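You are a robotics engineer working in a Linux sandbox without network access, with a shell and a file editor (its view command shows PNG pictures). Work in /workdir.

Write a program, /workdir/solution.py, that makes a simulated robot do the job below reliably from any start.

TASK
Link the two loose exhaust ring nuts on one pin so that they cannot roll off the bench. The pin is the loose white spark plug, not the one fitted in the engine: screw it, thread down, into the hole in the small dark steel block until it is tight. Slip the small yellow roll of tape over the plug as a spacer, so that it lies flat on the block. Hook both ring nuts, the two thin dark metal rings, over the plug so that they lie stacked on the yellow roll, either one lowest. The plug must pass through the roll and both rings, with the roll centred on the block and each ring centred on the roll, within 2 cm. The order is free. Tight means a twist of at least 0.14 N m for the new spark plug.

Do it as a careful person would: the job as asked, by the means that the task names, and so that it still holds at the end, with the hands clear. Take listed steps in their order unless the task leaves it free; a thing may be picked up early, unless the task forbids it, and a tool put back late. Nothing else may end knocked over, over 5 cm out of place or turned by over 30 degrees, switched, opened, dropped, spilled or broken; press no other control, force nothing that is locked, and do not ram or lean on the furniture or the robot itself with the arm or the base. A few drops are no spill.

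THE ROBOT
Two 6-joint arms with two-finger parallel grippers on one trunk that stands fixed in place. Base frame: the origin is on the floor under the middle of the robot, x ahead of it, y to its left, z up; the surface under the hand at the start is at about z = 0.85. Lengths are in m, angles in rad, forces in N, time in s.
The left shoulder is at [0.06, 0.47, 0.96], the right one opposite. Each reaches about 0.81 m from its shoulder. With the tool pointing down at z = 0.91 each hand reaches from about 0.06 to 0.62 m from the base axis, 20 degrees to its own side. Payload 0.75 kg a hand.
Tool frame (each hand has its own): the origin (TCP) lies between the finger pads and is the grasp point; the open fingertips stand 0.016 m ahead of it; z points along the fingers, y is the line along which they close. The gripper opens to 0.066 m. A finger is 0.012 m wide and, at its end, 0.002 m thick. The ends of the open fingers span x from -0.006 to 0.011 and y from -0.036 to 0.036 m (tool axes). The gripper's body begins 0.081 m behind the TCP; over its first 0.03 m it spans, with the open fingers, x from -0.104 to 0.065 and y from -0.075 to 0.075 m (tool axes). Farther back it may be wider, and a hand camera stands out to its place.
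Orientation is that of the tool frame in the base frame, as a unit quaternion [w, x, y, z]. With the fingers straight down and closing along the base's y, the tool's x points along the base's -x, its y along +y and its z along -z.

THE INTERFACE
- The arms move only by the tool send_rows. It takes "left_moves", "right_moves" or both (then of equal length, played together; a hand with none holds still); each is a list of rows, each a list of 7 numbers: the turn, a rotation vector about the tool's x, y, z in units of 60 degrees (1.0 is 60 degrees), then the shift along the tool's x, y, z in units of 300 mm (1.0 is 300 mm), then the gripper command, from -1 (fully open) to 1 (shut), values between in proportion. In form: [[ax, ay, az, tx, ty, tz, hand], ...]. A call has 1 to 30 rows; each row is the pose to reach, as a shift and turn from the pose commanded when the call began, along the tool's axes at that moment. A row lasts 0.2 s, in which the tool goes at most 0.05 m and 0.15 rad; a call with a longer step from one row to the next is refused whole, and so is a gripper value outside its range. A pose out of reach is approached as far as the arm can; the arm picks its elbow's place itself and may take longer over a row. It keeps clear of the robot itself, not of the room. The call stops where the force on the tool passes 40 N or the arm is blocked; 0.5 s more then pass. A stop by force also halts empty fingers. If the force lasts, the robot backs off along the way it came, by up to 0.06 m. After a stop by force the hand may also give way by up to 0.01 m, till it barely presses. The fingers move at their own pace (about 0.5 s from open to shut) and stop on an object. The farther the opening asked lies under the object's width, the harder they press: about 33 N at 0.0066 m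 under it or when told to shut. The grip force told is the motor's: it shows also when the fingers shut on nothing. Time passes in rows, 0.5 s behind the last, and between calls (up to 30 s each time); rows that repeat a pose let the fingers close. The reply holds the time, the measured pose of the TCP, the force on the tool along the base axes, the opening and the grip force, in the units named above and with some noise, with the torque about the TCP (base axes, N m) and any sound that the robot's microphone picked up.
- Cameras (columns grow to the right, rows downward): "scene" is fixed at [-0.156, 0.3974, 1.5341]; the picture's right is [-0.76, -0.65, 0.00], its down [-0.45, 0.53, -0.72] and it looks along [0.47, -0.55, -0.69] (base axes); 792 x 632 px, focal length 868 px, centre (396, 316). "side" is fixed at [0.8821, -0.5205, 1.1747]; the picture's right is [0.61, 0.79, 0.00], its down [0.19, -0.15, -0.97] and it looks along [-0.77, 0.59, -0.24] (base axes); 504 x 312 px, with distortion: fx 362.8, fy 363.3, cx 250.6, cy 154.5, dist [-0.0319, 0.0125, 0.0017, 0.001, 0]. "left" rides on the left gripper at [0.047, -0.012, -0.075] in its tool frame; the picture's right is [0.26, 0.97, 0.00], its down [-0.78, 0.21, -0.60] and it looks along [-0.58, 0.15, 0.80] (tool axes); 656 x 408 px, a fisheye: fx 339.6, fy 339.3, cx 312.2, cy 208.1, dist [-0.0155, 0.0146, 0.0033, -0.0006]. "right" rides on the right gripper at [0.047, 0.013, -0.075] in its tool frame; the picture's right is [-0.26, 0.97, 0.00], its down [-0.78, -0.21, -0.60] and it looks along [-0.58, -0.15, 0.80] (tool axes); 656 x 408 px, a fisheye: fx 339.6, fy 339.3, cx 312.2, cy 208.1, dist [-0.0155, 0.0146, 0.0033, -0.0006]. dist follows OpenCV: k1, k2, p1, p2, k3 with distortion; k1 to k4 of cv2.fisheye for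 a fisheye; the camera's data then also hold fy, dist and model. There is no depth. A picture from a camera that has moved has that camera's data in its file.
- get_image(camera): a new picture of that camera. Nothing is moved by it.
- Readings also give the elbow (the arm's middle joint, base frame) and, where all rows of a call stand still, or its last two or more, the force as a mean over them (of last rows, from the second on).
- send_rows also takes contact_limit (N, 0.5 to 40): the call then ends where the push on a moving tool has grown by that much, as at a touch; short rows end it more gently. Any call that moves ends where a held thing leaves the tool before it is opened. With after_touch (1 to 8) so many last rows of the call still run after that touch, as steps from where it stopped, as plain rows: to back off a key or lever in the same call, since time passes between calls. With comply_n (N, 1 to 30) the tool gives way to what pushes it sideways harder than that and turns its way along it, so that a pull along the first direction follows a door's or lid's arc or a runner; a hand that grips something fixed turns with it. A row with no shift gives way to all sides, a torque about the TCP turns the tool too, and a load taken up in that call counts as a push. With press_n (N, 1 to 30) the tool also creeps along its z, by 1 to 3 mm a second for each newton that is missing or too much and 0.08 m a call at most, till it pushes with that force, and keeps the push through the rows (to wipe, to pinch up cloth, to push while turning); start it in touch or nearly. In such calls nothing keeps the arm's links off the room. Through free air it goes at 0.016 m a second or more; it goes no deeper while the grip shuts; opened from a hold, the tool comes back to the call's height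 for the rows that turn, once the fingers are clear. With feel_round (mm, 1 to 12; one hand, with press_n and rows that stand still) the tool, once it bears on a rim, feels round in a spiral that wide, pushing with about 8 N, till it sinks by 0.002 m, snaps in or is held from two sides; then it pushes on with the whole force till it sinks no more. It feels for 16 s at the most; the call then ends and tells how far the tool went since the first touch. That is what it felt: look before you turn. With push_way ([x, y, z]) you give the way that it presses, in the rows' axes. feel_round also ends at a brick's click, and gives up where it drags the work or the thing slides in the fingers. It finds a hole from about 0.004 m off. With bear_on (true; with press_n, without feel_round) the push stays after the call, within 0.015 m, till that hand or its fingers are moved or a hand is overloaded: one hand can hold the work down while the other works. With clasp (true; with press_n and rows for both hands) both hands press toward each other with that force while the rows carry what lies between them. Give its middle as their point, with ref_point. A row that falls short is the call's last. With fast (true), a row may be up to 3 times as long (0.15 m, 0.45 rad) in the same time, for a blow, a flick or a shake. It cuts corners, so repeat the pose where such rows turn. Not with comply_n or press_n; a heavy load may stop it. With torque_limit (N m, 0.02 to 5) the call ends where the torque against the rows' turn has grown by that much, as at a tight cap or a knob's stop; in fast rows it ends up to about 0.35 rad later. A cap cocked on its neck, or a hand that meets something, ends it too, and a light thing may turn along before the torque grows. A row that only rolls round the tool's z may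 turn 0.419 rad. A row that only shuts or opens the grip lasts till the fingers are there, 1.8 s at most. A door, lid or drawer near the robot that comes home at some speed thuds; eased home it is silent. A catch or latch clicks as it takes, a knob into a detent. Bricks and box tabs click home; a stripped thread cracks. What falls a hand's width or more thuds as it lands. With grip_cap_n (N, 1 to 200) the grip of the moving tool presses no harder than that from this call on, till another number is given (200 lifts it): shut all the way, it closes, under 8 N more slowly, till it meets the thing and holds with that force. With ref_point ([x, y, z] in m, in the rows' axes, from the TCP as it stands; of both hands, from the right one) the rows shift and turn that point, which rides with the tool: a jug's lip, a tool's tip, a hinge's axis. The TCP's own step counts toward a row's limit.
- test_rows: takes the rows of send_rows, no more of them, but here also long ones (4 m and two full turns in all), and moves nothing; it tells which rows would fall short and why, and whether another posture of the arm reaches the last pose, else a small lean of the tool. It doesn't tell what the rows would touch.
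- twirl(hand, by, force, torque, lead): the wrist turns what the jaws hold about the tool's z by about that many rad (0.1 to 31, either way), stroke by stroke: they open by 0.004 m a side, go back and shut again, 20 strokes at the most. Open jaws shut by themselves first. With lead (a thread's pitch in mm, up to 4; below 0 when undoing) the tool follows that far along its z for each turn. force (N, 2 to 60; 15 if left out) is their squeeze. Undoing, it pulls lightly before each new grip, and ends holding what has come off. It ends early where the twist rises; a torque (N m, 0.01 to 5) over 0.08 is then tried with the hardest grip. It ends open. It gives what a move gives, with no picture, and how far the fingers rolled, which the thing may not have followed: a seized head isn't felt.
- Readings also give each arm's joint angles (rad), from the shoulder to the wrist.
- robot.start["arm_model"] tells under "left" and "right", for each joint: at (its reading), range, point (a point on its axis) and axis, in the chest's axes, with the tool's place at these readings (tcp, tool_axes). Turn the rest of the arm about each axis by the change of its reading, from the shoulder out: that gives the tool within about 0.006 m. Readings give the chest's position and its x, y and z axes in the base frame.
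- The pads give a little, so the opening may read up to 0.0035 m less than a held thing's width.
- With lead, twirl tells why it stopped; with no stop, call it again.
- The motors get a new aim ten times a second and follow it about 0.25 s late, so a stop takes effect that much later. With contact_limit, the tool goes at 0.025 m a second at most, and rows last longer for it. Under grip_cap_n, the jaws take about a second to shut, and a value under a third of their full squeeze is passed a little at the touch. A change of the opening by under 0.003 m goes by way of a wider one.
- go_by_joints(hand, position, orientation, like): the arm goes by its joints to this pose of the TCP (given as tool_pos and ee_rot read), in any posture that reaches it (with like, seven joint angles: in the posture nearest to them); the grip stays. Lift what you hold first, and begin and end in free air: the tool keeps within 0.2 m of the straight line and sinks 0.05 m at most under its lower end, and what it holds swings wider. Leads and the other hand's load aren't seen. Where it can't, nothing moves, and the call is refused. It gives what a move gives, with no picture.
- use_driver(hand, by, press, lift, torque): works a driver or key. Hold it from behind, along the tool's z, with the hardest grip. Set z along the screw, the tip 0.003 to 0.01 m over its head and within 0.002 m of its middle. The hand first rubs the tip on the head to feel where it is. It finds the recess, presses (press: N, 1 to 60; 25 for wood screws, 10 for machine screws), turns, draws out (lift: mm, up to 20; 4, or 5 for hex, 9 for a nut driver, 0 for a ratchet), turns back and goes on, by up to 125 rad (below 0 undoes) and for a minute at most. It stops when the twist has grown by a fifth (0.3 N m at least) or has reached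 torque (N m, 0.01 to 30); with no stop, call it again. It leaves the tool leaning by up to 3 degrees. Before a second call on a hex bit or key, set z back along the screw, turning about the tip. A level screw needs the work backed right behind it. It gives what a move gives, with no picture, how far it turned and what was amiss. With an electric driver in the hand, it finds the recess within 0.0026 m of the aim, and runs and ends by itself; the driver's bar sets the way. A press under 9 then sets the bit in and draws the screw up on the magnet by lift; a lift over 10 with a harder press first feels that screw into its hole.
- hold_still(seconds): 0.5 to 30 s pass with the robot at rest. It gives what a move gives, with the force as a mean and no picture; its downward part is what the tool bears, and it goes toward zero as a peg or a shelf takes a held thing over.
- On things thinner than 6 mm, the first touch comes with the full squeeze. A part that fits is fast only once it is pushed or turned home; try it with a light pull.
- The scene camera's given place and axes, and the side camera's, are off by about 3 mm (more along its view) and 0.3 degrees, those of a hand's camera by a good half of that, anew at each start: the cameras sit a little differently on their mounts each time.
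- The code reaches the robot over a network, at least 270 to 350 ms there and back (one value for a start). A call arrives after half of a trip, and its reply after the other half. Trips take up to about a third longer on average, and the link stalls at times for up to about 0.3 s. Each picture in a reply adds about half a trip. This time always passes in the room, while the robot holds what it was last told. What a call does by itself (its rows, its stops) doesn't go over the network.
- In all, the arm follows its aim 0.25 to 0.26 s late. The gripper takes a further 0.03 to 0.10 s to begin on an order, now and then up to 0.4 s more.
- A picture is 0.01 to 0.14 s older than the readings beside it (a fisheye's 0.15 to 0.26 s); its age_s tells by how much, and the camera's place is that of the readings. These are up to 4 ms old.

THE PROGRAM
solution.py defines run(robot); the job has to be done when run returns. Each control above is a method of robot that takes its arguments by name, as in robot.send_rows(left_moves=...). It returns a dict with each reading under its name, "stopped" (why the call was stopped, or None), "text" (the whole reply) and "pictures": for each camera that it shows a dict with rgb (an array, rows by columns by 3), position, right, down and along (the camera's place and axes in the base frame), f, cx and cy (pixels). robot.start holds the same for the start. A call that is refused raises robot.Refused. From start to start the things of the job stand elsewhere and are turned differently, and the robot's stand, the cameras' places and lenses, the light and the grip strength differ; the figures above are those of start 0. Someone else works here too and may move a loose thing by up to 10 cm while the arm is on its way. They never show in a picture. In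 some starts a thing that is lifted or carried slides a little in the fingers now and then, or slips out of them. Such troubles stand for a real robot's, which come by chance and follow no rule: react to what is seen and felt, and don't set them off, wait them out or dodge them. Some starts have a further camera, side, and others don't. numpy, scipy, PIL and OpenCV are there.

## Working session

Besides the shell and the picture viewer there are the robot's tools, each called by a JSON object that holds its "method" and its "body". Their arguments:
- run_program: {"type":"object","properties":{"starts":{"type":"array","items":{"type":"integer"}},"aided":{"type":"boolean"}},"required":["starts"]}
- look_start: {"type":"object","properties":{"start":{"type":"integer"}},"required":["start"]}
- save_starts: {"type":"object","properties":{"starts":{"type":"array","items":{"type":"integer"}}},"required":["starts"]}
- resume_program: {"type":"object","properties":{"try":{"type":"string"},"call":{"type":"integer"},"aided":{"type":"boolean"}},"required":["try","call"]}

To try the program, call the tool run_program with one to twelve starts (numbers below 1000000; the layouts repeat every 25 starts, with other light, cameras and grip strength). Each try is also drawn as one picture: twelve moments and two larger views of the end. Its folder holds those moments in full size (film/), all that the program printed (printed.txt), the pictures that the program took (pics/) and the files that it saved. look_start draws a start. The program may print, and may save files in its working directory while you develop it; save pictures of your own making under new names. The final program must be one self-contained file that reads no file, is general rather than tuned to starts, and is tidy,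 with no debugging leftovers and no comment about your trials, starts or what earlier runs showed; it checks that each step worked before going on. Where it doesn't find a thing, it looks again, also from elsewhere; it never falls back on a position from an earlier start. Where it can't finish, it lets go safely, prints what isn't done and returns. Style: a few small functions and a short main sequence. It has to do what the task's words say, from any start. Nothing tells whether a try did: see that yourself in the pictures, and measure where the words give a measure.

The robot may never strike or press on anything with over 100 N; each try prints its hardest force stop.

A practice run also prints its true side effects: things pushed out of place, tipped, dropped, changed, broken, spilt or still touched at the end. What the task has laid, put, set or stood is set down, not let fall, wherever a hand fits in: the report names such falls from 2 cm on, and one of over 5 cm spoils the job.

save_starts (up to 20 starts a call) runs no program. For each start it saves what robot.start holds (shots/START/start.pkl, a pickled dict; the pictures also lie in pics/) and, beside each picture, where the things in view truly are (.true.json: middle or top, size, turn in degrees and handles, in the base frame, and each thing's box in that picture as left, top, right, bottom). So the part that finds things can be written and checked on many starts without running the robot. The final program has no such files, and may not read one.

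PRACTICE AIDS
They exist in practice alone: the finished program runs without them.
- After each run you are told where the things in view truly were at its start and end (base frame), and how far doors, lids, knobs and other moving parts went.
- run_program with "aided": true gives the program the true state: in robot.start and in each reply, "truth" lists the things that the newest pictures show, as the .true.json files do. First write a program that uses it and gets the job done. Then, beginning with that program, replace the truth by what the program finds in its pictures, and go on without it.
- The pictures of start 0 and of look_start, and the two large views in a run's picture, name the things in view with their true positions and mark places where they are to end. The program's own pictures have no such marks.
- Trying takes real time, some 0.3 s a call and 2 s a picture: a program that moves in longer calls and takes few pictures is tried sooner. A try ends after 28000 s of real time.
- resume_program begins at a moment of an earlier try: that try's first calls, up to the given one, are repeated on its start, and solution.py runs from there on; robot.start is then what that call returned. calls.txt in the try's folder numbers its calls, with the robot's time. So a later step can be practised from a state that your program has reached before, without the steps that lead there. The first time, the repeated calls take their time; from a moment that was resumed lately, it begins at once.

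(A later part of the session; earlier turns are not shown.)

```bash
cd /workdir/dev; cat p5_do.py; cat dbg.py devwrap.py lib.py mk.sh
```

```text
# ---------------------------------------------------------------- looking

def park(job, arm):
    if np.linalg.norm(arm.pose()[1] - PARK[arm.side]) > 0.04:
        if job.room is None:
            arm.move(attitude(0, 0), PARK[arm.side], 0.04)
        else:
            travel(job, arm, attitude(0, 0), PARK[arm.side], JAW)


def take_turn(job, arm):
    for other in job.arms:
        if other is not arm:
            park(job, other)


def survey(job, shift):
    """Pictures of the bench from many sides, by one hand after the other."""
    shots = []
    for arm in job.arms:
        take_turn(job, arm)
        for *place, heading, lean in SURVEY[arm.side]:
            arm.move(attitude(heading, lean), np.add(place, shift), 0.035)
            shots.append(arm.look())
    return shots


def spot(job, thing, shots, levels=(BENCH,)):
    """Search the pictures for a thing; tells whether it was found."""
    R, p, score = search(thing, shots, job.tiles, levels, [other.p for other in job.known(but=thing)])
    say("  search", thing.name, np.round(p, 4), "%.2f" % score)
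    thing.R, thing.p = R, p if score > 1.25 * thing.sure else None
    return thing.p is not None


def spot_things(job, shots):
    """Find the things where they stand or have fallen: on the bench, or on one another."""
    on_block = BENCH + job.block.height
    for thing in job.things:
        thing.p = None
    job.inserted = job.tight or not spot(job, job.block, shots)
    if job.inserted:
        if not spot(job, job.plug, shots, [SEAT] if job.tight else np.linspace(SEAT, MOUTH, 6)):
            raise Setback("the block is not to be seen")
        job.follow_plug()
    for thing in (job.tape, *job.rings):
        if thing not in job.stack and not spot(job, thing, shots):
            spot(job, thing, shots, [BENCH + 0.008, BENCH + 0.019, on_block])
    if not job.inserted and not any(spot(job, thing, shots, [level]) for level in (BENCH, on_block) for thing in (job.plug, job.fallen)):
        raise Setback("the plug is not to be seen")


def take_stock(job, attempt):
    """Calibrate the arms, find the things and map what else stands on the bench. Each attempt looks from other places."""
    shots = survey(job, 0.02 * np.array([np.cos(2 * attempt) - 1, np.sin(2 * attempt), 0]))
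    misfit = calibrate(job.arms, shots)
    say("calibrated", misfit, "t", job.arms[1].reply["t"])
    if misfit > 1:
        raise Setback("the pictures of the bench don't agree")
    heights = height_map([surface_points(shot, shots) for shot in shots])
    stride = round(TILE / CELL)
    bare = ndimage.maximum_filter(abs(heights - BENCH - 0.008) < 0.02, stride)
    job.tiles = [(ROOM[0][i], ROOM[1][j]) for i, j in np.argwhere(bare) if i % stride == j % stride == stride // 2]
    spot_things(job, shots)
    job.map_room(heights)
    if job.plug_home is None:
        job.plug_home = np.r_[(job.fallen if job.plug.p is None else job.plug).p[:2], BENCH]


def confirm(job, thing, shots):
    """Find a thing anew in close pictures; tells whether it still is about where it was."""
    tiles = [tile for tile in job.tiles if np.linalg.norm(tile - thing.p[:2]) < 0.15]
    near = fit(thing.shape, shots, thing.R, thing.p, (0.003, 0.003, 0), thing.play)
    far = search(thing, shots, tiles, [thing.p[2]], [other.p for other in job.rings if other in job.known(but=thing)])
    moved = far[2] > max(near[2] + 0.1, 1.15 * thing.sure)
    say("  confirm", thing.name, np.round((near[1] - thing.p) * 1e3, 1), "%.2f" % near[2], "far", np.round((far[1] - thing.p) * 1e3), "%.2f" % far[2], "MOVED" * int(moved))
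    if near[2] < thing.sure and not moved:
        raise Setback(f"the {thing.name} is not where it was")
    thing.R, thing.p, _ = far if moved else near
    return not moved


def see_stack(job, arm):
    """Find the plug in the block anew, at a slant from two sides; tells the pictures."""
    for _ in range(3):
        R, costs = rate(job, arm, job.block.p, lambda R: [viewing_station(R, job, arm)], arm.gap)
        views, shots = safest(sweeps(R, costs, {6: 0, 3: 6}), "look at the block"), []
        for axes in sorted(views, key=lambda axes: -np.trace(axes.T @ arm.pose()[0])):
            travel(job, arm, axes, viewing_station(axes, job, arm))
            shots.append(arm.look())
        stayed = confirm(job, job.plug, shots)
        job.follow_plug()
        if stayed:
            return shots
    raise Setback("the block keeps moving")


def check_hold(arm, shot):
    """See how the held thing sits in the fingers now."""
    thing, (R, p) = arm.held, arm.pose(shot.q)
    start = thing.shape, [shot], R @ arm.held_R, p + R @ arm.held_p
    still = fit(*start, (0.0007, 0.0004, 0.0003), (0.01, 0.01, 0), R, thing.hold)
    slid = fit(*start, (0.003, 0.0004, 0.003), (0.02, 0.1, 0), R, thing.hold)
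    say("  hold", *[[np.round((R.T @ (f[1] - p) - arm.held_p) * 1e3, 1), np.round(np.degrees(np.cross(arm.held_R[:, 2], R.T @ f[0][:, 2]))), round(f[2], 2)] for f in (still, slid)], arm.gap)
    axes, foot, _ = slid if slid[2] > still[2] + 0.05 else still
    arm.held_R, arm.held_p = R.T @ axes, R.T @ (foot - p)


# ---------------------------------------------------------------- carrying

def upright(arm, R, foot):
    """The tool pose, near the axes R, in which the held thing stands upright at foot."""
    axis = R @ arm.held_R[:, 2]
    R = turn(np.cross(axis, UP) / np.sinc(np.arccos(min(axis[2], 1)) / np.pi)) @ R
    return R, foot - R @ arm.held_p


def foot_of(arm):
    R, p = arm.pose()
    return p + R @ arm.held_p


def pick_up(job, thing, options=grips):
    """Take a thing with the safest of the grips; tells the arm, and how that grip is to put it down."""
    for _ in range(3):
        arm, R, placing = safest(options(job, thing), f"take the {thing.name}")
        take_turn(job, arm)
        travel(job, arm, R, taking_stations(R, thing)[0], thing.opening)
        if confirm(job, thing, [arm.look()]):
            break
    else:
        raise Setback(f"the {thing.name} keeps moving")
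    look, short, grip = taking_stations(R, thing)
    arm.settle(R, short, 0.002)
    arm.settle(R, grip, step=0.01)
    arm.grip(0)
    rep(arm, R, grip, "  gripped")
    if abs(arm.gap - thing.width) > 0.004:
        raise Setback(f"the fingers have missed the {thing.name}")
    axes, p = arm.pose()
    arm.held, arm.held_R, arm.held_p = thing, axes.T @ thing.R, axes.T @ (thing.p - p) * [1, 0, 1]
    arm.origin = R, thing.p
    arm.plan(arm.line(R, grip + 0.02 * UP)[:-1])
    arm.move(R, look)
    return arm, placing


def placing_axes(job, arm, lean):
    thing = arm.held
    R, costs = rate(job, arm, job.block.p, lambda R: placing_stations(R, job, arm, thing), thing.opening, [lean])
    return safest(zip(costs[0], R[0]), f"bring the {thing.name} to the block")[0]


def press_down(arm, R, foot, wobble=0):
    """Press the held thing lightly onto foot, circling wider and wider up to wobble; tells how low it got."""
    R, p = upright(arm, R, foot - 0.002 * UP)
    path = arm.line(R, p, 0.003)
    arm.plan(path[:-1])
    if wobble:
        angles = np.arange(1, 25) * np.pi / 4
        circles = np.c_[np.cos(angles), np.sin(angles), 0 * angles] * wobble * np.minimum(1, angles[:, None] / (4 * np.pi))
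        arm.plan(arm.solve(R, p + circles, path[-1]), press=4)
    arm.plan(path[-1:] * 2, press=4)
    arm.go(free=False)
    say("  pressed", np.round((foot_of(arm) - foot) * 1e3, 2), wobble, arm.reply[arm.side + "_wrist_force"])
    return foot_of(arm)[2]


def let_go(arm, opening):
    """Open the fingers and draw them back."""
    R, p = arm.pose()
    arm.held = None
    arm.grip(opening)
    arm.move(R, p - 0.06 * R[:, 2])


def put_back(job, arm):
    """Set the held thing down on the place that it came from."""
    R, foot = arm.origin
    travel(job, arm, *upright(arm, R, foot + 0.04 * UP))
    check_hold(arm, arm.look())
    arm.settle(*upright(arm, R, foot + 0.005 * UP), 0.003)
    press_down(arm, R, foot)
    let_go(arm, arm.held.opening)


def clear_hands(job):
    """Bring both hands away from the work, empty."""
    for arm in job.arms:
        arm.rows = []
        R, p = arm.pose()
        if p[2] < BENCH + 0.1:
            if not arm.held:
                arm.grip(np.clip(arm.gap + 0.015, 0.04, JAW))
            arm.move(R, np.r_[p[:2], BENCH + 0.11], 0.015)
        if arm.held:
            put_back(job, arm)
    for arm in sorted(job.arms, key=lambda arm: arm.pose()[1][2]):
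        park(job, arm)


# ---------------------------------------------------------------- the plug

def stand_up(job):
    """Pick up the fallen plug and stand it where it stood at first."""
    plug = job.plug
    arm, R = pick_up(job, job.fallen, righting_grips)
    arm.held_R, arm.held_p = arm.held_R @ TOPPLED, arm.held_p + arm.held_R @ LYING_PLUG.foot
    arm.held, arm.origin, plug.p, job.fallen.p = plug, (R, job.plug_home), job.plug_home, None
    put_back(job, arm)


def insert_plug(job):
    """Stand the plug in the block's hole, where it sinks a little lower than on the block's face."""
    arm, lean = pick_up(job, job.plug)
    for _ in range(3):
        R = placing_axes(job, arm, lean)
        travel(job, arm, R, placing_stations(R, job, arm, job.plug)[0])
        shot = arm.look()
        check_hold(arm, shot)
        if confirm(job, job.block, [shot]):
            break
    beside = job.top() + 0.018 * unit((foot_of(arm) - job.top()) * [1, 1, 0])
    arm.settle(*upright(arm, R, beside + 0.004 * UP), 0.002)
    face = press_down(arm, R, beside)
    arm.move(*upright(arm, R, beside + 0.005 * UP))
    shot = arm.look()
    check_hold(arm, shot)
    confirm(job, job.block, [shot])
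    arm.settle(*upright(arm, R, job.top() + 0.003 * UP), 0.0007)
    say("  over hole", np.round((foot_of(arm) - job.top()) * 1e3, 2)); truth(arm)
    if not any(face - press_down(arm, R, job.top(), wobble) > 0.0012 for wobble in (0, 0.003, 0.005)):
        raise Setback("the plug has not found the hole")
    truth(arm)
    job.inserted, job.plug.p = True, np.r_[foot_of(arm)[:2], MOUTH]
    job.follow_plug()
    let_go(arm, job.plug.opening)


def swing(job, arm, R, span):
    """Joint positions, 15 degrees apart, that turn the tool from the axes R clockwise about the plug."""
    angles = np.linspace(0, span, round(span / np.radians(15)) + 1)
    axes = turn(-np.outer(angles, UP)) @ R
    places = grip_place(axes, job.plug, job.plug.p)
    first = arm.solve(R, places[0], arm.at)
    return first + np.outer(angles, np.eye(6)[5]) if R[2, 2] < -0.999 else arm.solve(axes, places, first)


def stroke(job, arm, path, stepwise):
    """Grip the plug and turn it along the path, pressing so that the block stays; tells the twists felt on the way."""
    arm.grip(0)
    path = path + arm.q - path[0]
    arm.plan(path[:1], press=PRESS)
    for piece in path[1:, None] if stepwise else [path[1:]]:
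        if abs(arm.gap - job.plug.width) > 0.003:
            raise Setback("the fingers have missed the plug's flats")
        arm.plan(piece, press=PRESS)
        arm.go(free=False)
        say("   stroke t", arm.reply["t"], "z %.1f" % ((job.plug.p[2] - SEAT) * 1e3), arm.reply[arm.side + "_wrist_torque"][2], arm.gap, np.round((arm.pose()[1] - arm.pose(piece[-1])[1]) * 1e3, 1), arm.reply[arm.side + "_wrist_force"])
        yield arm.reply[arm.side + "_wrist_torque"][2]


def turn_until_tight(job, arm, R, span):
    """Stroke after stroke, the last turn in small steps, till the twist has twice been TIGHT above its usual value."""
    plug, usual, high = job.plug, [0.1] * 3, 0
    for _ in range(round(14 * 2 * np.pi / span)):
        closing_in = high > 0 or plug.p[2] < SEAT + 1.2 * PITCH
        for twist in stroke(job, arm, swing(job, arm, R, span), closing_in):
            high = high + 1 if twist > np.median(usual) + TIGHT else max(0, high - 0.25)
            if high > 1:
                return
            usual += [] if closing_in else [twist]
        plug.p[2] = max(SEAT, plug.p[2] - PITCH * span / (2 * np.pi))
        path = swing(job, arm, R, span)
        arm.plan([arm.q])
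        arm.plan([arm.q], 0.034)
        arm.plan([*path[-2::-1], path[0]])
        arm.go()
    raise Setback("the plug does not get tight")


def screw_plug(job):
    plug = job.plug
    arm = safest(turning_sweeps(job), "turn the plug")[0]
    take_turn(job, arm)
    see_stack(job, arm)
    first, last = safest(((cost, *ends) for cost, own, *ends in turning_sweeps(job) if own is arm), "turn the plug")
    travel(job, arm, first, grip_place(first, plug, plug.p + 0.055 * UP), plug.opening)
    arm.settle(first, grip_place(first, plug, plug.p), step=0.015)
    turn_until_tight(job, arm, first, np.linalg.norm(turn_vector(first @ last.T)))
    truth(arm)
    let_go(arm, plug.opening)
    seat = fit(plug.shape, see_stack(job, arm), plug.R, plug.p, (0.002, 0.002, 0.002))[1]
    say("  seat %.1f" % ((seat[2] - SEAT) * 1e3))
    if seat[2] > SEAT + 0.004:
        raise Setback("the plug is not down on its seat")
    job.tight, plug.p[2] = True, SEAT


# ---------------------------------------------------------------- the stack

def slip_over(job, thing):
    """Bring a thing over the plug and lay it on what is there; tells the arm."""
    arm, lean = pick_up(job, thing)
    check_hold(arm, see_stack(job, arm)[-1])
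    R = placing_axes(job, arm, lean)
    travel(job, arm, *upright(arm, R, job.block.p + 0.1 * UP))
    check_hold(arm, arm.look())
    arm.settle(*upright(arm, R, job.block.p + 0.088 * UP), 0.002); truth(arm)
    arm.settle(*upright(arm, R, job.top() + 0.02 * UP), 0.0015)
    arm.settle(*upright(arm, R, job.top() + 0.001 * UP), 0.0012, 0.008); truth(arm)
    thing.p = foot_of(arm)
    let_go(arm, thing.opening)
    return arm


def stack(job, thing):
    """Add a thing to the stack, unless it has fallen onto it, and see that it lies there flat and centred."""
    if thing.p is None:
        arm = safest(turning_sweeps(job), "look at the block")[0]
        take_turn(job, arm)
    else:
        arm = slip_over(job, thing)
    shots = see_stack(job, arm)
    R, p, score = fit(thing.shape, shots, np.eye(3), job.top(), (0.003, 0.003, 0.002), (0.04, 0.04, 0))
    say("  stacked", np.round((p - job.top()) * 1e3, 1), np.round(R[:, 2], 2), "%.2f" % score, "next level %.2f" % fit(RING, shots, np.eye(3), job.top() + thing.height * UP, (0.003, 0.003, 0.002), (0.04, 0.04, 0))[2])
    if score < 0.8 * thing.sure or R[2, 2] < 0.985 or np.linalg.norm((p - job.top()) * [1, 1, 3]) > 0.014:
        raise Setback(f"the {thing.name} does not lie on the stack")
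    job.stack.append(thing)
    job.follow_plug()


def next_ring(job):
    """Of the rings not yet stacked, one that is nowhere on the bench, or else the one that is easiest to take."""
    loose = [ring for ring in job.rings if ring not in job.stack]
    return min(loose, key=lambda ring: 0 if ring.p is None else min(grip[0] for grip in grips(job, ring)))


# ---------------------------------------------------------------- the job

def work(job):
    if job.fallen.p is not None:
        stand_up(job)
    if not job.inserted:
        insert_plug(job)
    if not job.tight:
        screw_plug(job)
    if job.tape not in job.stack:
        stack(job, job.tape)
    while len(job.stack) < 4:
        stack(job, next_ring(job))


def run(robot):
    job = Job(robot)
    for attempt in range(ATTEMPTS):
        try:
            if attempt:
                clear_hands(job)
            stock(job, attempt)
            work(job)
            break
        except (Setback, robot.Refused) as setback:
            say("SETBACK", setback)
            print("Setback:", setback)
    try:
        clear_hands(job)
    except (Setback, robot.Refused) as setback:
        print("The hands may not be clear:", setback)
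    steps = {"the plug is not tight in the block": job.tight, "the tape is not on the block": job.tape in job.stack,
             "the rings are not both on the tape": len(job.stack) == 4}
    print("Done." if all(steps.values()) else "Not done: " + "; ".join(step for step, done in steps.items() if not done))

# ---- practice-only helpers
import os, pickle
def heading_of(R): return round(float(np.degrees(np.arctan2(-R[0,1],R[1,1]))))
def describe(c): return [x.side if isinstance(x,Arm) else (heading_of(x),round(float(np.degrees(np.arcsin(-x[2,0]))))) if np.ndim(x)==2 else int(x) for x in c]
def rep(a,R,p,tag=''):
    R1,p1=a.pose(); say(tag,'t',a.reply['t'],'miss',np.round((p1-p)*1e3,1),np.round(np.degrees(turn_vector(R1@R.T)),1),'gap',a.gap)
def tau(a):
    R,p,J=a.chain(a.q,0*a.error); return J.T@np.r_[a.reply[a.side+'_wrist_torque'],a.reply[a.side+'_wrist_force']]
def truth(a):
    if 'truth' not in a.robot.start: return
    o=a.robot.get_image(camera=a.side); T=o.get('truth',[]); c=a.pose()[1]
    say('      truth',[(t['name'].split()[-1],t['centre'],t.get('yaw'),t.get('tilt')) for t in T if t['name'] in('new spark plug','spark plug stand','insulating tape','exhaust ring nut') and np.linalg.norm((t['centre']-c)[:2])<0.05])
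def stock(job,attempt):
    st=job.arms[0].robot.start; f='/workdir/dev/cache/%.5f_%.1f.pkl'%(st['pictures']['right']['position'][0],st['pictures']['right']['f'])
    if os.path.exists(f) and CACHE and attempt==0:
        errs,job.room,job.tiles,ps=pickle.load(open(f,'rb'))
        for a,e in zip(job.arms,errs): a.error=e
        for t,p in zip([job.block,job.plug,job.tape,*job.rings],ps): t.p=p
        job.plug_home=job.plug.p.copy()
    else:
        take_stock(job,attempt)
    rec=([a.error for a in job.arms],job.room.astype(np.float32),job.tiles,[t.p for t in [job.block,job.plug,job.tape,*job.rings]])
    pickle.dump(rec,open('bearings%s.pkl'%(attempt or ''),'wb'))
    if attempt==0 and not os.path.exists(f): pickle.dump(rec,open(f,'wb'))
CACHE=True

# ---- practice-only recorder
import pickle as _pk, builtins as _b, traceback as _tb, time as _time
def say(*a):
    with open("out.txt","a") as f: _b.print(*a,file=f)
class _Rec:
    def __init__(s,r): s._r=r; s.start=r.start; s.Refused=r.Refused; s.log=[('start',{},r.start)]
    def __getattr__(s,n):
        def f(**k):
            o=getattr(s._r,n)(**k); s.log.append((n,k,o)); return o
        return f
_run=run
def run(robot):
    np.set_printoptions(suppress=True,linewidth=200)
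    r=_Rec(robot); t=_time.time()
    try: _run(r)
    except Exception: say(_tb.format_exc()[-500:])
    finally:
        say('real time',_time.time()-t); _pk.dump(r.log,open('log.pkl','wb'))
for f in('p1_core.py','p2_see.py','p3_map.py','p4_plan.py','p5_do.py','dbg.py'): exec(open('/workdir/dev/'+f).read())
import pickle,sys,os,time,warnings,glob
from mont import mont
warnings.simplefilter('ignore'); say=print
np.set_printoptions(suppress=True,linewidth=200,precision=4)
def load(run):
    """job, shots, calls: calls = (side, command, q, reply)"""
    log=pickle.load(open(f'/workdir/runs/{run}/log.pkl','rb'))
    class R: start=log[0][2]
    job=Job(R); arms={a.side:a for a in job.arms}; st=R.start
    f=f'/workdir/runs/{run}/bearings.pkl'
    if not os.path.exists(f): f='/workdir/dev/cache/%.5f_%.1f.pkl'%(st['pictures']['right']['position'][0],st['pictures']['right']['f'])
    errs,job.room,job.tiles,ps=pickle.load(open(f,'rb'))
    for a,e in zip(job.arms,errs): a.error=e
    for t,p in zip([job.block,job.plug,job.tape,*job.rings],ps): t.p=p
    shots=[]; calls=[]
    for i,(n,k,o) in enumerate(log[1:]):
        if n=='get_image':
            if k['camera'] in arms:
                s=Shot(arms[k['camera']],o['pictures'][k['camera']]); s.truth=o.get('truth'); s.call=i+1; s.t=job.arms[0].reply['t']; s.gap=s.arm.gap; shots.append(s)
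        elif 'left_tool_pos' in o:
            for a in job.arms:
                a.read(o); m=k.get(a.side+'_moves')
                if m:
                    R0,p0=a.nominal(a.command); m=np.array(m[-1])
                    a.command=a.q.copy() if o['stopped'] else a.solve(R0@turn(m[:3]*np.radians(60)),p0+R0@m[3:6]*0.3,a.q,0*a.error)
                    calls.append((a.side,a.command.copy(),a.q.copy(),tau(a),o))
    job.log=log
    return job,shots,calls
def tr(truth,name): return [np.array(t['centre']) for t in truth if t['name']==name]
def draw(shape,shot,R,p,size=110,zoom=3):
    ax=R@shape.axis; p=p+R@shape.foot
    across=unit(np.cross(ax,shot.p-p)); axes=np.stack([np.cross(across,ax),across,ax],-1)
    uv=shot.pixels(shape.points@axes.T+p)[shape.outline]; c=(uv.reshape(-1,2).max(0)+uv.reshape(-1,2).min(0))/2
    M=np.array([[zoom,0,zoom*(size/2-c[0])],[0,zoom,zoom*(size/2-c[1])]],float)
    im=cv2.warpAffine((255*(shot.rgb[...,::-1]/255)**0.7).astype(np.uint8),M,(int(size*zoom),int(size*zoom)),flags=cv2.INTER_CUBIC)
    for u in uv.reshape(-1,2): cv2.circle(im,tuple(int(v) for v in (M@np.r_[u,1])*16),14,(0,0,255),-1,cv2.LINE_AA,4)
    return im
cd /workdir/dev; cat p1_core.py p2_see.py p3_map.py p4_plan.py p5_do.py dbg.py $1 devwrap.py > ../solution.py; python3 -m py_compile ../solution.py && echo built
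```

```bash
cd /workdir/runs; ls; for s in 6 20 0; do echo "=== $s"; grep -v "stroke t" 019_start$s/out.txt | cut -c1-230; done
```

```text
003_start3
004_start28
004_start3
005_start11
005_start17
006_start17
007_start3
008_start3
009_start3
010_start3
011_start3
012_start3
013_start3
014_start3
015_start0
015_start12
015_start14
015_start20
015_start6
015_start9
016_start0
016_start12
016_start3
016_start6
017_start3
018_start0
018_start3
019_start0
019_start12
019_start14
019_start20
019_start6
019_start9
=== 6
  choice take the plug cost 0.1 ['right', (44, 0), 0]
  confirm plug [1.1 0.4 0. ] 0.54 far [1. 0. 0.] 0.54 
  gripped t 19.7 miss [0.8 1.3 0.9] [ 0.2 -0.1 -0.2] gap 0.0205
  choice bring the plug to the block cost 0.1 [(64, 0)]
  hold [array([2.5, 0.2, 0.4]), array([-0.,  1.,  0.]), np.float64(0.16)] [array([7.6, 1.2, 3.9]), array([-2.,  8.,  0.]), np.float64(0.21)] 0.0099
  confirm block [0.5 1.  0. ] 0.72 far [0. 1. 0.] 0.72 
SETBACK stopped in row 3 (right hand): the force on the tool passed its limit at 45 N (the readings are from after the stop); the commanded pose is now the measured one
  hold [array([ 2.1, -1. ,  0.1]), array([ 1.,  1., -0.]), np.float64(0.2)] [array([3.5, 0.1, 4.3]), array([ 0.,  3., -0.]), np.float64(0.29)] 0.0096
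  pressed [0.93 0.2  0.71] 0 [4.1, 5.9, 10.9]
calibrated 0.38297370010696813 t 110.2
  search block [ 0.6038 -0.1515  0.85  ] 0.66
  search plug [0.3879 0.2371 0.87  ] 0.51
  search tape [ 0.6041 -0.1135  0.85  ] 0.69
  search ring [0.3217 0.1179 0.85  ] 0.58
  search ring [0.323 0.054 0.85 ] 0.53
  choice turn the plug cost 99.3 ['left', (35, 45), (-25, 45)]
SETBACK no hand can safely turn the plug
calibrated 0.38853545841154613 t 207.4
  search block [ 0.3593 -0.0558  0.85  ] 0.88
  search tape [ 0.5952 -0.1029  0.85  ] 0.64
  search ring [0.3258 0.1192 0.85  ] 0.75
  search ring [0.3278 0.0554 0.85  ] 0.72
  search plug [ 0.385  -0.1515  0.85  ] 0.59
  choice take the plug cost 2.7 ['right', (64, 20), 20]
  confirm plug [0.5 0.5 0. ] 0.50 far [0. 0. 0.] 0.50 
  gripped t 246.4 miss [-0.1  0.4 -0.5] [-0.3 -0.1 -0. ] gap 0.0201
  choice bring the plug to the block cost 2.2 [(94, 20)]
  hold [array([-0.5,  0.1,  0.9]), array([ 0., -0., -0.]), np.float64(0.37)] [array([1.6, 0.4, 1.8]), array([-1.,  6.,  0.]), np.float64(0.42)] 0.0192
  confirm block [0.2 0.1 0. ] 0.78 far [0. 0. 0.] 0.78 
  pressed [ 0.29  0.37 -1.37] 0 [-4.3, -3.7, 7.6]
  hold [array([-0.6,  0.3,  0.5]), array([-0.,  0.,  0.]), np.float64(0.39)] [array([1.9, 0.4, 1.2]), array([-1.,  6.,  0.]), np.float64(0.44)] 0.0192
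  confirm block [ 0.6 -0.3  0. ] 0.71 far [ 1. -0.  0.] 0.71 
  over hole [-0.76  0.21  2.75]
      truth [('stand', [0.365, -0.053, 0.861], 141.0, 0), ('plug', [0.364, -0.055, 0.913], -23.0, 0)]
  pressed [-1.06 -0.63 -1.66] 0 [4.8, 4.0, 13.1]
  pressed [-1.22 -0.88 -3.36] 0.003 [11.2, 9.3, 5.8]
      truth [('stand', [0.364, -0.056, 0.861], 141.0, 0), ('plug', [0.364, -0.056, 0.907], -24.0, 0)]
  choice turn the plug cost 4.9 ['right', (114, 0), (-6, 0)]
  choice look at the block cost 0.4 [(104, 10), (44, 10)]
  confirm plug [ 0.4 -0.3  0. ] 0.58 far [ 0. -0.  0.] 0.58 
  choice turn the plug cost 4.9 [(114, 0), (-6, 0)]
  travel right bow 2 risk 11.1
      truth [('stand', [0.363, -0.061, 0.861], 119.0, 0), ('plug', [0.363, -0.061, 0.894], -46.0, 0)]
  choice look at the block cost 0.4 [(104, 10), (44, 10)]
  travel right bow 2 risk 12.4
  confirm plug [-1.5 -5.7  0. ] 0.61 far [-2. -6.  0.] 0.60 
  seat 0.6
  choice take the tape cost 7.2 ['right', (24, 45), 45]
  confirm tape [-0.9 -0.5  0. ] 0.63 far [-1. -1.  0.] 0.63 
  gripped t 614.5 miss [ 0.6 -0.7  0.1] [-0.2 -0.1 -0.2] gap 0.0592
  choice look at the block cost 0.4 [(104, 10), (44, 10)]
  confirm plug [0.3 0.6 0. ] 0.58 far [0. 1. 0.] 0.58 
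  hold [array([0.2, 0.2, 0.1]), array([-0.,  1.,  0.]), np.float64(0.41)] [array([-2.2,  0.8,  4.1]), array([ 0.,  0., -0.]), np.float64(0.56)] 0.0592
  choice bring the tape to the block cost 3.1 [(104, 45)]
  hold [array([-0.4,  0.3,  0.5]), array([ 0.,  1., -0.]), np.float64(0.49)] [array([-0.9, -0. ,  1.3]), array([-0.,  0.,  0.]), np.float64(0.52)] 0.0592
      truth [('stand', [0.363, -0.061, 0.861], 119.0, 0), ('tape', [0.362, -0.06, 0.95], -83.0, 1), ('plug', [0.363, -0.061, 0.894], -46.0, 0)]
      truth [('stand', [0.363, -0.061, 0.861], 119.0, 0), ('tape', [0.364, -0.059, 0.882], -83.0, 0), ('plug', [0.363, -0.061, 0.894], -46.0, 0)]
  choice look at the block cost 0.4 [(104, 10), (44, 10)]
  confirm plug [-0.5 -0.6  0. ] 0.53 far [-1. -0.  0.] 0.52 
  stacked [ 1.4  1.5 -0.5] [-0.02  0.    1.  ] 0.62 next level 0.35
  choice take the ring cost 12.8 ['left', (-43, 38), 38]
  confirm ring [1.1 0.5 0. ] 0.64 far [1. 0. 0.] 0.64 
  gripped t 668.8 miss [0.4 0.8 1.6] [-0.6  0.1  1. ] gap 0.0
SETBACK the fingers have missed the ring
calibrated 0.4401368113230757 t 739.3
  search plug [ 0.3557 -0.0623  0.8575] 0.54
  search ring [0.3513 0.1054 0.85  ] 0.83
  search ring [0.3322 0.0571 0.85  ] 0.75
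  choice take the ring cost 1.9 ['right', (33, 20), 20]
  confirm ring [0.3 0.1 0. ] 0.58 far [ 0. -0.  0.] 0.58 
  gripped t 787.4 miss [ 0.1  1.  -0.2] [ 0.3  0.  -0. ] gap 0.0409
  choice look at the block cost 0.4 [(104, 10), (44, 10)]
  confirm plug [ 1.3 -0.6  0. ] 0.54 far [ 1. -1.  0.] 0.54 
  hold [array([1.8, 0.7, 0.6]), array([-1.,  3.,  0.]), np.float64(0.41)] [array([0.5, 0.7, 2.7]), array([ 0.,  4., -0.]), np.float64(0.45)] 0.0409
  choice bring the ring to the block cost 0.3 [(54, 20)]
  hold [array([0.2, 0.7, 0.7]), array([ 0.,  2., -0.]), np.float64(0.44)] [array([-0.4,  0.4,  2.1]), array([ 2.,  3., -1.]), np.float64(0.49)] 0.0409
      truth [('stand', [0.363, -0.061, 0.861], 119.0, 0), ('tape', [0.364, -0.059, 0.881], -83.0, 0), ('nut', [0.365, -0.06, 0.941], -171.0, 1), ('plug', [0.363, -0.061, 0.894], -46.0, 0)]
      truth [('stand', [0.363, -0.061, 0.861], 119.0, 0), ('tape', [0.364, -0.059, 0.882], -83.0, 0), ('nut', [0.364, -0.058, 0.895], -171.0, 1), ('plug', [0.363, -0.061, 0.894], -46.0, 0)]
  choice look at the block cost 0.4 [(104, 10), (44, 10)]
  confirm plug [-0.1  0.4  0. ] 0.54 far [-0.  0.  0.] 0.54 
  stacked [ 2.4  1.7 -3.2] [-0.   -0.08  1.  ] 0.55 next level 0.44
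  choice take the ring cost 2.5 ['right', (53, 30), 30]
  confirm ring [-1.2  0.7  0. ] 0.61 far [-1.  1.  0.] 0.61 
  gripped t 833.0 miss [ 0.8  0.2 -0.5] [ 0.1 -0.   0.3] gap 0.0409
  choice look at the block cost 0.4 [(104, 10), (44, 10)]
  confirm plug [-0.3 -0.2  0. ] 0.53 far [-0. -0.  0.] 0.53 
  hold [array([-0.9,  0.8,  0.7]), array([ 0.,  1., -0.]), np.float64(0.52)] [array([-1.6,  0.6,  2.1]), array([-0.,  1.,  0.]), np.float64(0.55)] 0.0409
  choice bring the ring to the block cost 0.7 [(54, 30)]
  hold [array([1.2, 0.8, 0.3]), array([ 1.,  1., -1.]), np.float64(0.38)] [array([-1. , -0.4,  3.7]), array([ 1.,  3., -0.]), np.float64(0.46)] 0.0409
      truth [('stand', [0.363, -0.061, 0.861], 119.0, 0), ('tape', [0.364, -0.059, 0.881], -83.0, 0), ('nut', [0.364, -0.058, 0.895], -171.0, 0), ('nut', [0.362, -0.061, 0.942], -111.0, 179), ('plug', [0.363, -0.061, 0.894], -46.0
      truth [('stand', [0.363, -0.061, 0.861], 119.0, 0), ('tape', [0.364, -0.059, 0.881], -83.0, 0), ('nut', [0.364, -0.058, 0.895], -171.0, 0), ('nut', [0.362, -0.061, 0.905], -111.0, 179), ('plug', [0.363, -0.061, 0.894], -46.0
  choice look at the block cost 0.4 [(104, 10), (44, 10)]
  confirm plug [0.3 0.6 0. ] 0.53 far [0. 1. 0.] 0.53 
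  stacked [-0.2 -1.7 -1.1] [-0.05  0.11  0.99] 0.42 next level 0.40
real time 2879.854522705078
=== 20
  choice take the plug cost 1.0 ['right', (58, 20), 20]
  confirm plug [-0.3  0.8  0. ] 0.44 far [ 62. 137.   0.] 0.47 
  gripped t 15.2 miss [-0.1  0.3 -0.6] [ 0.   0.3 -0.3] gap 0.0216
  choice bring the plug to the block cost 0.6 [(60, 20)]
  hold [array([ 1.1,  0.6, -0.5]), array([-0.,  0.,  0.]), np.float64(0.49)] [array([ 2.9,  0.8, -1.2]), array([-1.,  3.,  0.]), np.float64(0.54)] 0.0216
  confirm block [-0.5  0.3  0. ] 0.68 far [-1.  0.  0.] 0.68 
  pressed [0.83 0.48 0.04] 0 [-2.0, -2.6, 9.4]
  hold [array([ 0.3,  0.2, -0.3]), array([ 0.,  0., -0.]), np.float64(0.5)] [array([ 1.9,  0.1, -0.9]), array([ 0.,  3., -0.]), np.float64(0.54)] 0.0216
  confirm block [ 0.  -0.4  0. ] 0.56 far [ 0. -0.  0.] 0.56 
  over hole [-1.12  0.53  2.95]
      truth [('stand', [0.453, -0.005, 0.861], -120.0, 0), ('plug', [0.453, -0.002, 0.911], -88.0, 1)]
  pressed [ 0.98 -0.2   0.17] 0 [13.4, 14.8, 11.6]
  pressed [ 0.26 -2.04 -1.16] 0.003 [9.5, 7.9, -0.3]
  pressed [ 0.87 -2.13 -1.24] 0.005 [17.6, 18.7, 5.2]
      truth [('stand', [0.454, -0.005, 0.861], -120.0, 0), ('plug', [0.454, -0.005, 0.907], -82.0, 0)]
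  choice turn the plug cost 4.7 ['right', (110, 38), (-10, 38)]
  choice look at the block cost 1.1 [(120, 20), (60, 20)]
  confirm plug [ 0.3 -0.7  0. ] 0.52 far [-0. -1.  0.] 0.50 
  choice turn the plug cost 4.7 [(110, 38), (-10, 38)]
  travel right bow 4 risk 9.8
SETBACK the fingers have missed the plug's flats
  travel right bow 0 risk 15.6
calibrated 0.3995684106863265 t 160.6
  search block [0.3474 0.3865 0.85  ] 0.61
  search plug [ 0.4529 -0.01    0.87  ] 0.65
  search tape [ 0.5026 -0.2255  0.85  ] 0.71
  search ring [0.378  0.1427 0.85  ] 0.83
  search ring [0.3664 0.1861 0.85  ] 0.83
  choice turn the plug cost 4.9 ['right', (109, 30), (-11, 30)]
  choice look at the block cost 1.1 [(119, 20), (59, 20)]
  confirm plug [0.  0.5 0. ] 0.53 far [-0.  0.  0.] 0.53 
  choice turn the plug cost 4.9 [(110, 30), (-10, 30)]
      truth [('stand', [0.455, -0.012, 0.861], -131.0, 0), ('plug', [0.455, -0.012, 0.894], -96.0, 0)]
  choice look at the block cost 1.1 [(120, 20), (60, 20)]
  confirm plug [ 0.5 -5.4  0. ] 0.51 far [ 0. -5.  0.] 0.50 
  seat 1.6
  choice take the tape cost 0.9 ['right', (29, 20), 20]
  confirm tape [0.1 0.8 0. ] 0.52 far [0. 1. 0.] 0.52 
  gripped t 583.5 miss [0.6 1.3 1.1] [ 0.3 -0.1 -0.1] gap 0.0602
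  choice look at the block cost 1.1 [(119, 20), (59, 20)]
  confirm plug [-0.2  0.8  0. ] 0.49 far [-0.  1.  0.] 0.49 
  hold [array([ 0.2,  0.8, -0.4]), array([ 0., -0., -0.]), np.float64(0.44)] [array([ 0.7,  1.6, -1.4]), array([-1., -0.,  0.]), np.float64(0.49)] 0.0602
  choice bring the tape to the block cost 0.6 [(49, 20)]
  hold [array([ 0.3, -0.1, -0.3]), array([ 0.,  0., -0.]), np.float64(0.44)] [array([ 0.6, -0.1, -0.8]), array([ 0.,  0., -0.]), np.float64(0.44)] 0.0602
      truth [('stand', [0.455, -0.012, 0.861], -132.0, 0), ('tape', [0.456, -0.009, 0.947], -32.0, 1), ('plug', [0.455, -0.012, 0.894], -96.0, 0)]
      truth [('stand', [0.455, -0.012, 0.861], -132.0, 0), ('tape', [0.456, -0.01, 0.882], -32.0, 1), ('plug', [0.455, -0.012, 0.894], -96.0, 0)]
  choice look at the block cost 1.1 [(119, 20), (59, 20)]
  confirm plug [ 0.5 -0.1  0. ] 0.46 far [ 0. -0.  0.] 0.45 
  stacked [-0.   0.6  0.7] [ 0.02 -0.01  1.  ] 0.60 next level 0.37
  choice take the ring cost 9.9 ['right', (73, 38), 38]
  confirm ring [-0.5  1.3  0. ] 0.57 far [ 1. -0.  0.] 0.48 
  gripped t 630.7 miss [0.3 0.3 0.5] [ 0.3 -0.1 -0.2] gap 0.0421
  choice look at the block cost 1.1 [(119, 20), (59, 20)]
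  confirm plug [0.3 0.1 0. ] 0.46 far [0. 0. 0.] 0.46 
  hold [array([-0.1,  0.5,  0.4]), array([ 0.,  1., -0.]), np.float64(0.48)] [array([-1. ,  0.5,  2.5]), array([-0.,  1.,  0.]), np.float64(0.49)] 0.0421
  choice bring the ring to the block cost 1.2 [(49, 38)]
  hold [array([-0.4,  0.3,  0.1]), array([-0., -1.,  0.]), np.float64(0.46)] [array([-1.1,  0.3,  1.2]), array([ 0., -2., -0.]), np.float64(0.46)] 0.0421
      truth [('stand', [0.455, -0.012, 0.861], -132.0, 0), ('tape', [0.457, -0.01, 0.881], -32.0, 0), ('nut', [0.456, -0.013, 0.942], 144.0, 0), ('plug', [0.455, -0.012, 0.894], -96.0, 0)]
      truth [('stand', [0.455, -0.012, 0.861], -132.0, 0), ('tape', [0.457, -0.01, 0.881], -32.0, 0), ('nut', [0.456, -0.012, 0.896], 144.0, 0), ('plug', [0.455, -0.012, 0.894], -96.0, 0)]
  choice look at the block cost 1.1 [(119, 20), (59, 20)]
  confirm plug [-0.7 -0.3  0. ] 0.43 far [-1. -0.  0.] 0.42 
  stacked [ 0.2 -3.2 -2.3] [-0.03 -0.09  1.  ] 0.48 next level 0.47
  choice take the ring cost 5.8 ['left', (37, 45), 45]
  confirm ring [-0.1  1.6  0. ] 0.64 far [-0.  2.  0.] 0.64 
  gripped t 687.9 miss [ 1.  -0.9  1.1] [-0.1 -0.2 -0.2] gap 0.041
  choice look at the block cost 1.4 [(-41, 30), (-101, 30)]
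  confirm plug [-0.3 -0.4  0. ] 0.51 far [-0. -0.  0.] 0.50 
  hold [array([-1.2, -0.1,  0.1]), array([ 0.,  1., -0.]), np.float64(0.46)] [array([-3. , -0.2,  4. ]), array([-0., -0.,  0.]), np.float64(0.5)] 0.041
  choice bring the ring to the block cost 1.9 [(-41, 45)]
  hold [array([ 0. , -0.7,  0.2]), array([ 0., -0., -0.]), np.float64(0.38)] [array([-1.4,  0.6,  6.2]), array([ 1.,  0., -1.]), np.float64(0.41)] 0.041
      truth [('stand', [0.455, -0.012, 0.861], -132.0, 0), ('tape', [0.455, -0.011, 0.881], -30.0, 0), ('nut', [0.454, -0.014, 0.895], 146.0, 0), ('nut', [0.456, -0.013, 0.94], 65.0, 1), ('plug', [0.455, -0.012, 0.894], -96.0, 0)]
      truth [('stand', [0.455, -0.012, 0.861], -132.0, 0), ('tape', [0.455, -0.011, 0.882], -30.0, 0), ('nut', [0.454, -0.014, 0.895], 146.0, 0), ('nut', [0.456, -0.012, 0.904], 64.0, 0), ('plug', [0.455, -0.012, 0.894], -96.0, 0)
  choice look at the block cost 1.4 [(-41, 30), (-101, 30)]
  confirm plug [ 1.2 -1.3  0. ] 0.45 far [ 1. -1.  0.] 0.45 
  stacked [ 0.7 -0.1 -0.6] [-0.09 -0.02  1.  ] 0.41 next level 0.40
real time 1584.8605852127075
=== 0
  choice take the plug cost 0.7 ['right', (49, 20), 20]
  confirm plug [0.9 0.8 0. ] 0.53 far [1. 1. 0.] 0.53 
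  gripped t 14.7 miss [ 0.9 -1.  -0.1] [-0.2 -0.3  0.1] gap 0.0211
  choice bring the plug to the block cost 0.3 [(41, 20)]
  hold [array([-0.4,  0.4, -0.2]), array([-0., -0.,  0.]), np.float64(0.5)] [array([ 4.6,  0.3, -2.3]), array([-0.,  5.,  0.]), np.float64(0.51)] 0.0211
  confirm block [ 0.7 -0.2  0. ] 0.70 far [ 1. -0.  0.] 0.70 
  pressed [1.72 1.29 0.14] 0 [9.4, 14.7, 14.6]
  hold [array([ 1.3,  0.4, -0.6]), array([-0.,  0.,  0.]), np.float64(0.51)] [array([ 0.2,  0.4, -2. ]), array([ 0., -3., -0.]), np.float64(0.53)] 0.0211
  confirm block [ 0.5 -0.3  0. ] 0.55 far [ 0. -0.  0.] 0.55 
SETBACK the block is not where it was
  hold [array([ 1.1, -0.7, -0.7]), array([ 1.,  1., -0.]), np.float64(0.49)] [array([ 3.5, -0.2, -1. ]), array([-0.,  5., -0.]), np.float64(0.52)] 0.0211
  pressed [0.9  1.82 0.34] 0 [5.4, 5.0, 15.5]
calibrated 0.4590628231220894 t 108.5
  search block [ 0.4285 -0.0118  0.85  ] 0.80
  search tape [ 0.4457 -0.2019  0.85  ] 0.72
  search ring [0.3308 0.097  0.85  ] 0.84
  search ring [0.3193 0.1404 0.85  ] 0.83
  search plug [0.4505 0.3818 0.85  ] 0.45
  search fallen plug [ 0.3641 -0.1082  0.85  ] 0.73
  choice take the fallen plug cost 8.3 ['right', (83, -25), (59, 65)]
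  confirm fallen plug [ 1.1 -0.3  0. ] 0.53 far [ 1. -0.  0.] 0.54 
  gripped t 161.6 miss [-0.4  0.1  0. ] [-0.2 -0.1 -0.2] gap 0.0101
  travel right bow 5 risk 8.7
  hold [array([1.2, 1.5, 0.1]), array([-0.,  1.,  0.]), np.float64(0.22)] [array([ 0.8,  1.1, -4.2]), array([ 0., 10., -0.]), np.float64(0.26)] 0.0101
  pressed [ 0.66  0.47 -0.62] 0 [-2.1, 1.6, 9.5]
  choice take the plug cost 0.8 ['right', (49, 20), 20]
  travel right bow 5 risk 8.6
  confirm plug [0.4 1.2 0. ] 0.52 far [0. 1. 0.] 0.52 
  gripped t 187.8 miss [ 0.6 -0.5  1. ] [ 0.1 -0.1 -0.1] gap 0.0209
  choice bring the plug to the block cost 0.5 [(41, 20)]
  hold [array([ 1.1,  0.5, -0.2]), array([ 0.,  0., -0.]), np.float64(0.51)] [array([ 3.9,  0.8, -0.7]), array([-0.,  5.,  0.]), np.float64(0.53)] 0.0209
  confirm block [0.6 0.2 0. ] 0.67 far [1. 0. 0.] 0.67 
  pressed [-0.01  1.1  -1.12] 0 [10.2, 17.6, 13.8]
  hold [array([ 0.3,  0.5, -0.3]), array([-0., -0.,  0.]), np.float64(0.52)] [array([ 0.5, -0.1, -1. ]), array([ 0., -1., -0.]), np.float64(0.53)] 0.0206
  confirm block [-0.7 -0.5  0. ] 0.58 far [-1. -1.  0.] 0.58 
  over hole [-0.31  0.28  4.8 ]
      truth [('stand', [0.427, -0.014, 0.861], 177.0, 0), ('plug', [0.425, -0.014, 0.914], -19.0, 2)]
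  pressed [-0.48 -1.5  -1.28] 0 [-0.3, -0.6, 10.6]
  pressed [ 0.23 -0.99 -3.07] 0.003 [15.8, 20.3, 6.7]
      truth [('stand', [0.426, -0.015, 0.861], 177.0, 0), ('plug', [0.426, -0.015, 0.907], -19.0, 0)]
  choice turn the plug cost 5.2 ['right', (81, 30), (21, 30)]
  choice look at the block cost 0.9 [(111, 20), (51, 20)]
  confirm plug [-1.4 -0.4  0. ] 0.58 far [-1. -0.  0.] 0.58 
  choice turn the plug cost 5.1 [(81, 30), (21, 30)]
  travel right bow 2 risk 9.2
SETBACK the fingers have missed the plug's flats
  travel right bow 0 risk 25.8
calibrated 0.41090242568139174 t 800.0
  search block [0.305  0.3412 0.85  ] 0.58
  search plug [ 0.4164 -0.0341  0.8575] 0.64
  search tape [ 0.4464 -0.2027  0.85  ] 0.72
  search ring [0.3192 0.141  0.85  ] 0.84
  search ring [0.3308 0.0976 0.85  ] 0.84
  choice turn the plug cost 4.9 ['right', (41, 0), (-79, 0)]
  choice look at the block cost 0.7 [(101, 20), (41, 20)]
  confirm plug [0.4 0.5 0. ] 0.55 far [0. 1. 0.] 0.55 
  choice turn the plug cost 5.1 [(41, 0), (-79, 0)]
      truth [('stand', [0.413, -0.034, 0.861], 151.0, 0), ('plug', [0.413, -0.034, 0.894], -45.0, 0)]
  choice look at the block cost 0.7 [(101, 20), (41, 20)]
  confirm plug [-2.5  1.3  0. ] 0.50 far [-3.  1.  0.] 0.50 
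  seat 1.9
  choice take the tape cost 0.6 ['right', (35, 10), 10]
  confirm tape [-0.   0.6  0. ] 0.50 far [-0.  1.  0.] 0.50 
  gripped t 880.2 miss [ 0.  -1.  -0.6] [-0.3  0.   0.2] gap 0.0588
  choice look at the block cost 0.7 [(101, 20), (41, 20)]
  confirm plug [ 1.1 -0.4  0. ] 0.55 far [ 1. -0.  0.] 0.55 
  hold [array([ 1.2,  0.4, -0.8]), array([-0., -1.,  0.]), np.float64(0.37)] [array([ 1.8,  0.7, -1.8]), array([-0.,  0.,  0.]), np.float64(0.4)] 0.0588
  choice bring the tape to the block cost 0.5 [(31, 10)]
  hold [array([ 0.4,  0.1, -0.6]), array([-0.,  0.,  0.]), np.float64(0.45)] [array([ 0.8,  0.2, -1.1]), array([-0.,  1.,  0.]), np.float64(0.46)] 0.0588
      truth [('stand', [0.413, -0.034, 0.861], 151.0, 0), ('tape', [0.414, -0.032, 0.948], -164.0, 0), ('plug', [0.413, -0.034, 0.894], -45.0, 0)]
      truth [('stand', [0.413, -0.034, 0.861], 151.0, 0), ('tape', [0.413, -0.032, 0.882], -164.0, 1), ('plug', [0.413, -0.034, 0.894], -45.0, 0)]
  choice look at the block cost 0.7 [(101, 20), (41, 20)]
  confirm plug [0.7 0.1 0. ] 0.52 far [1. 0. 0.] 0.52 
  stacked [0.1 1.4 0.5] [-0.02  0.01  1.  ] 0.61 next level 0.36
  choice take the ring cost 11.3 ['right', (75, 30), 30]
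  confirm ring [-0.2  0.5  0. ] 0.59 far [-0.  1.  0.] 0.59 
  gripped t 926.8 miss [0.5 0.4 0.3] [0.1 0.  0. ] gap 0.0422
  choice look at the block cost 0.7 [(101, 20), (41, 20)]
  confirm plug [0.2 0.3 0. ] 0.50 far [0. 0. 0.] 0.50 
  hold [array([ 0.2,  0.6, -0.1]), array([-1., -0.,  0.]), np.float64(0.57)] [array([-0.2,  0.1,  1.2]), array([-1., -1.,  0.]), np.float64(0.54)] 0.0422
  choice bring the ring to the block cost 0.8 [(41, 30)]
  hold [array([ 0.2, -0.4, -0.2]), array([ 0.,  0., -0.]), np.float64(0.49)] [array([ 1. ,  0. , -1.8]), array([ 0.,  1., -0.]), np.float64(0.51)] 0.0422
      truth [('stand', [0.413, -0.034, 0.861], 151.0, 0), ('tape', [0.414, -0.032, 0.881], -164.0, 0), ('nut', [0.414, -0.033, 0.943], 134.0, 0), ('plug', [0.413, -0.034, 0.894], -45.0, 0)]
      truth [('stand', [0.413, -0.034, 0.861], 151.0, 0), ('tape', [0.414, -0.032, 0.881], -164.0, 0), ('nut', [0.413, -0.032, 0.897], 134.0, 0), ('plug', [0.413, -0.034, 0.894], -45.0, 0)]
  choice look at the block cost 0.7 [(101, 20), (41, 20)]
  confirm plug [0.3 0.1 0. ] 0.48 far [0. 0. 0.] 0.48 
  stacked [-0.1  0.2 -0.7] [-0.02 -0.1   0.99] 0.50 next level 0.47
  choice take the ring cost 3.0 ['right', (47, 38), 38]
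  confirm ring [1.2 0.9 0. ] 0.65 far [1. 1. 0.] 0.65 
  gripped t 977.4 miss [-0.3  0.4  0.3] [-0.2 -0.   0. ] gap 0.042
  choice look at the block cost 0.7 [(101, 20), (41, 20)]
  confirm plug [-0.5 -0.1  0. ] 0.48 far [-0.  0.  0.] 0.47 
  hold [array([0.5, 0.1, 0.4]), array([-0., -0.,  0.]), np.float64(0.62)] [array([-0.3, -0.1,  2.1]), array([ 0., -1., -0.]), np.float64(0.64)] 0.042
  choice bring the ring to the block cost 1.2 [(51, 38)]
  hold [array([-0.4,  0.2,  0.1]), array([ 1.,  0., -1.]), np.float64(0.47)] [array([-1. ,  0.3,  2.2]), array([ 0., -0., -0.]), np.float64(0.47)] 0.042
      truth [('stand', [0.413, -0.034, 0.861], 151.0, 0), ('tape', [0.414, -0.032, 0.881], -164.0, 0), ('nut', [0.414, -0.032, 0.895], 136.0, 0), ('nut', [0.413, -0.034, 0.943], 146.0, 1), ('plug', [0.413, -0.034, 0.894], -45.0, 0
      truth [('stand', [0.413, -0.034, 0.861], 151.0, 0), ('tape', [0.414, -0.032, 0.881], -164.0, 0), ('nut', [0.414, -0.032, 0.895], 136.0, 0), ('nut', [0.413, -0.034, 0.904], 146.0, 1), ('plug', [0.413, -0.034, 0.894], -45.0, 0
  choice look at the block cost 0.7 [(101, 20), (41, 20)]
  confirm plug [ 0.9 -0.2  0. ] 0.40 far [142.  61.   0.] 0.44 
  stacked [-1.5 -0.5 -3.4] [-0. -0.  1.] 0.40 next level 0.42
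real time 2669.4696114063263
```

```bash
cd /workdir/runs; ls 019_start0 019_start0/film | head -40; head -40 019_start0/calls.txt | cut -c1-200; cat ../dev/mont.py
```

```text
019_start0:
bearings.pkl
bearings1.pkl
bearings2.pkl
calls.txt
film
film.png
log.pkl
out.txt
pics
printed.txt
solution.py

019_start0/film:
00_0s.png
01_37s.png
02_65s.png
03_108s.png
04_193s.png
05_239s.png
06_331s.png
07_414s.png
08_578s.png
09_800s.png
10_890s.png
11_1017s.png
1 3.7 s send_rows
2 7.1 s send_rows
3 7.4 s get_image
4 9.4 s send_rows
5 10.7 s send_rows
6 12.1 s send_rows
7 13.3 s send_rows
8 14.7 s send_rows
9 16.8 s send_rows
10 20.3 s send_rows
11 20.6 s get_image
12 22.2 s send_rows
13 23.4 s send_rows
14 25.0 s send_rows
15 26.2 s send_rows
16 26.6 s get_image
17 28.8 s send_rows
18 32.2 s send_rows
19 32.5 s get_image
20 34.4 s send_rows
21 35.6 s send_rows
22 37.5 s send_rows
23 38.9 s send_rows
24 40.7 s send_rows
25 44.1 s send_rows
26 46.0 s send_rows
27 46.3 s get_image
28 48.1 s send_rows
29 48.4 s get_image
30 50.2 s send_rows
31 50.5 s get_image
32 52.3 s send_rows
33 52.6 s get_image
34 54.4 s send_rows
35 54.7 s get_image
36 57.7 s send_rows
37 58.0 s get_image
38 61.4 s send_rows
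39 61.7 s get_image
40 65.1 s send_rows
import cv2, numpy as np, sys
def mont(files, cols, w=None):
    ims=[cv2.imread(f) if isinstance(f,str) else f for f in files]
    if w is None: w=ims[0].shape[1]
    h=int(w*ims[0].shape[0]/ims[0].shape[1])
    ims=[cv2.resize(i,(w,h),interpolation=cv2.INTER_AREA if i.shape[1]>w else cv2.INTER_CUBIC) for i in ims]
    while len(ims)%cols: ims.append(np.zeros_like(ims[0]))
    return np.vstack([np.hstack(ims[i:i+cols]) for i in range(0,len(ims),cols)])
if __name__=='__main__':
    cv2.imwrite(sys.argv[1],mont(sys.argv[4:],int(sys.argv[2]),int(sys.argv[3])))
```

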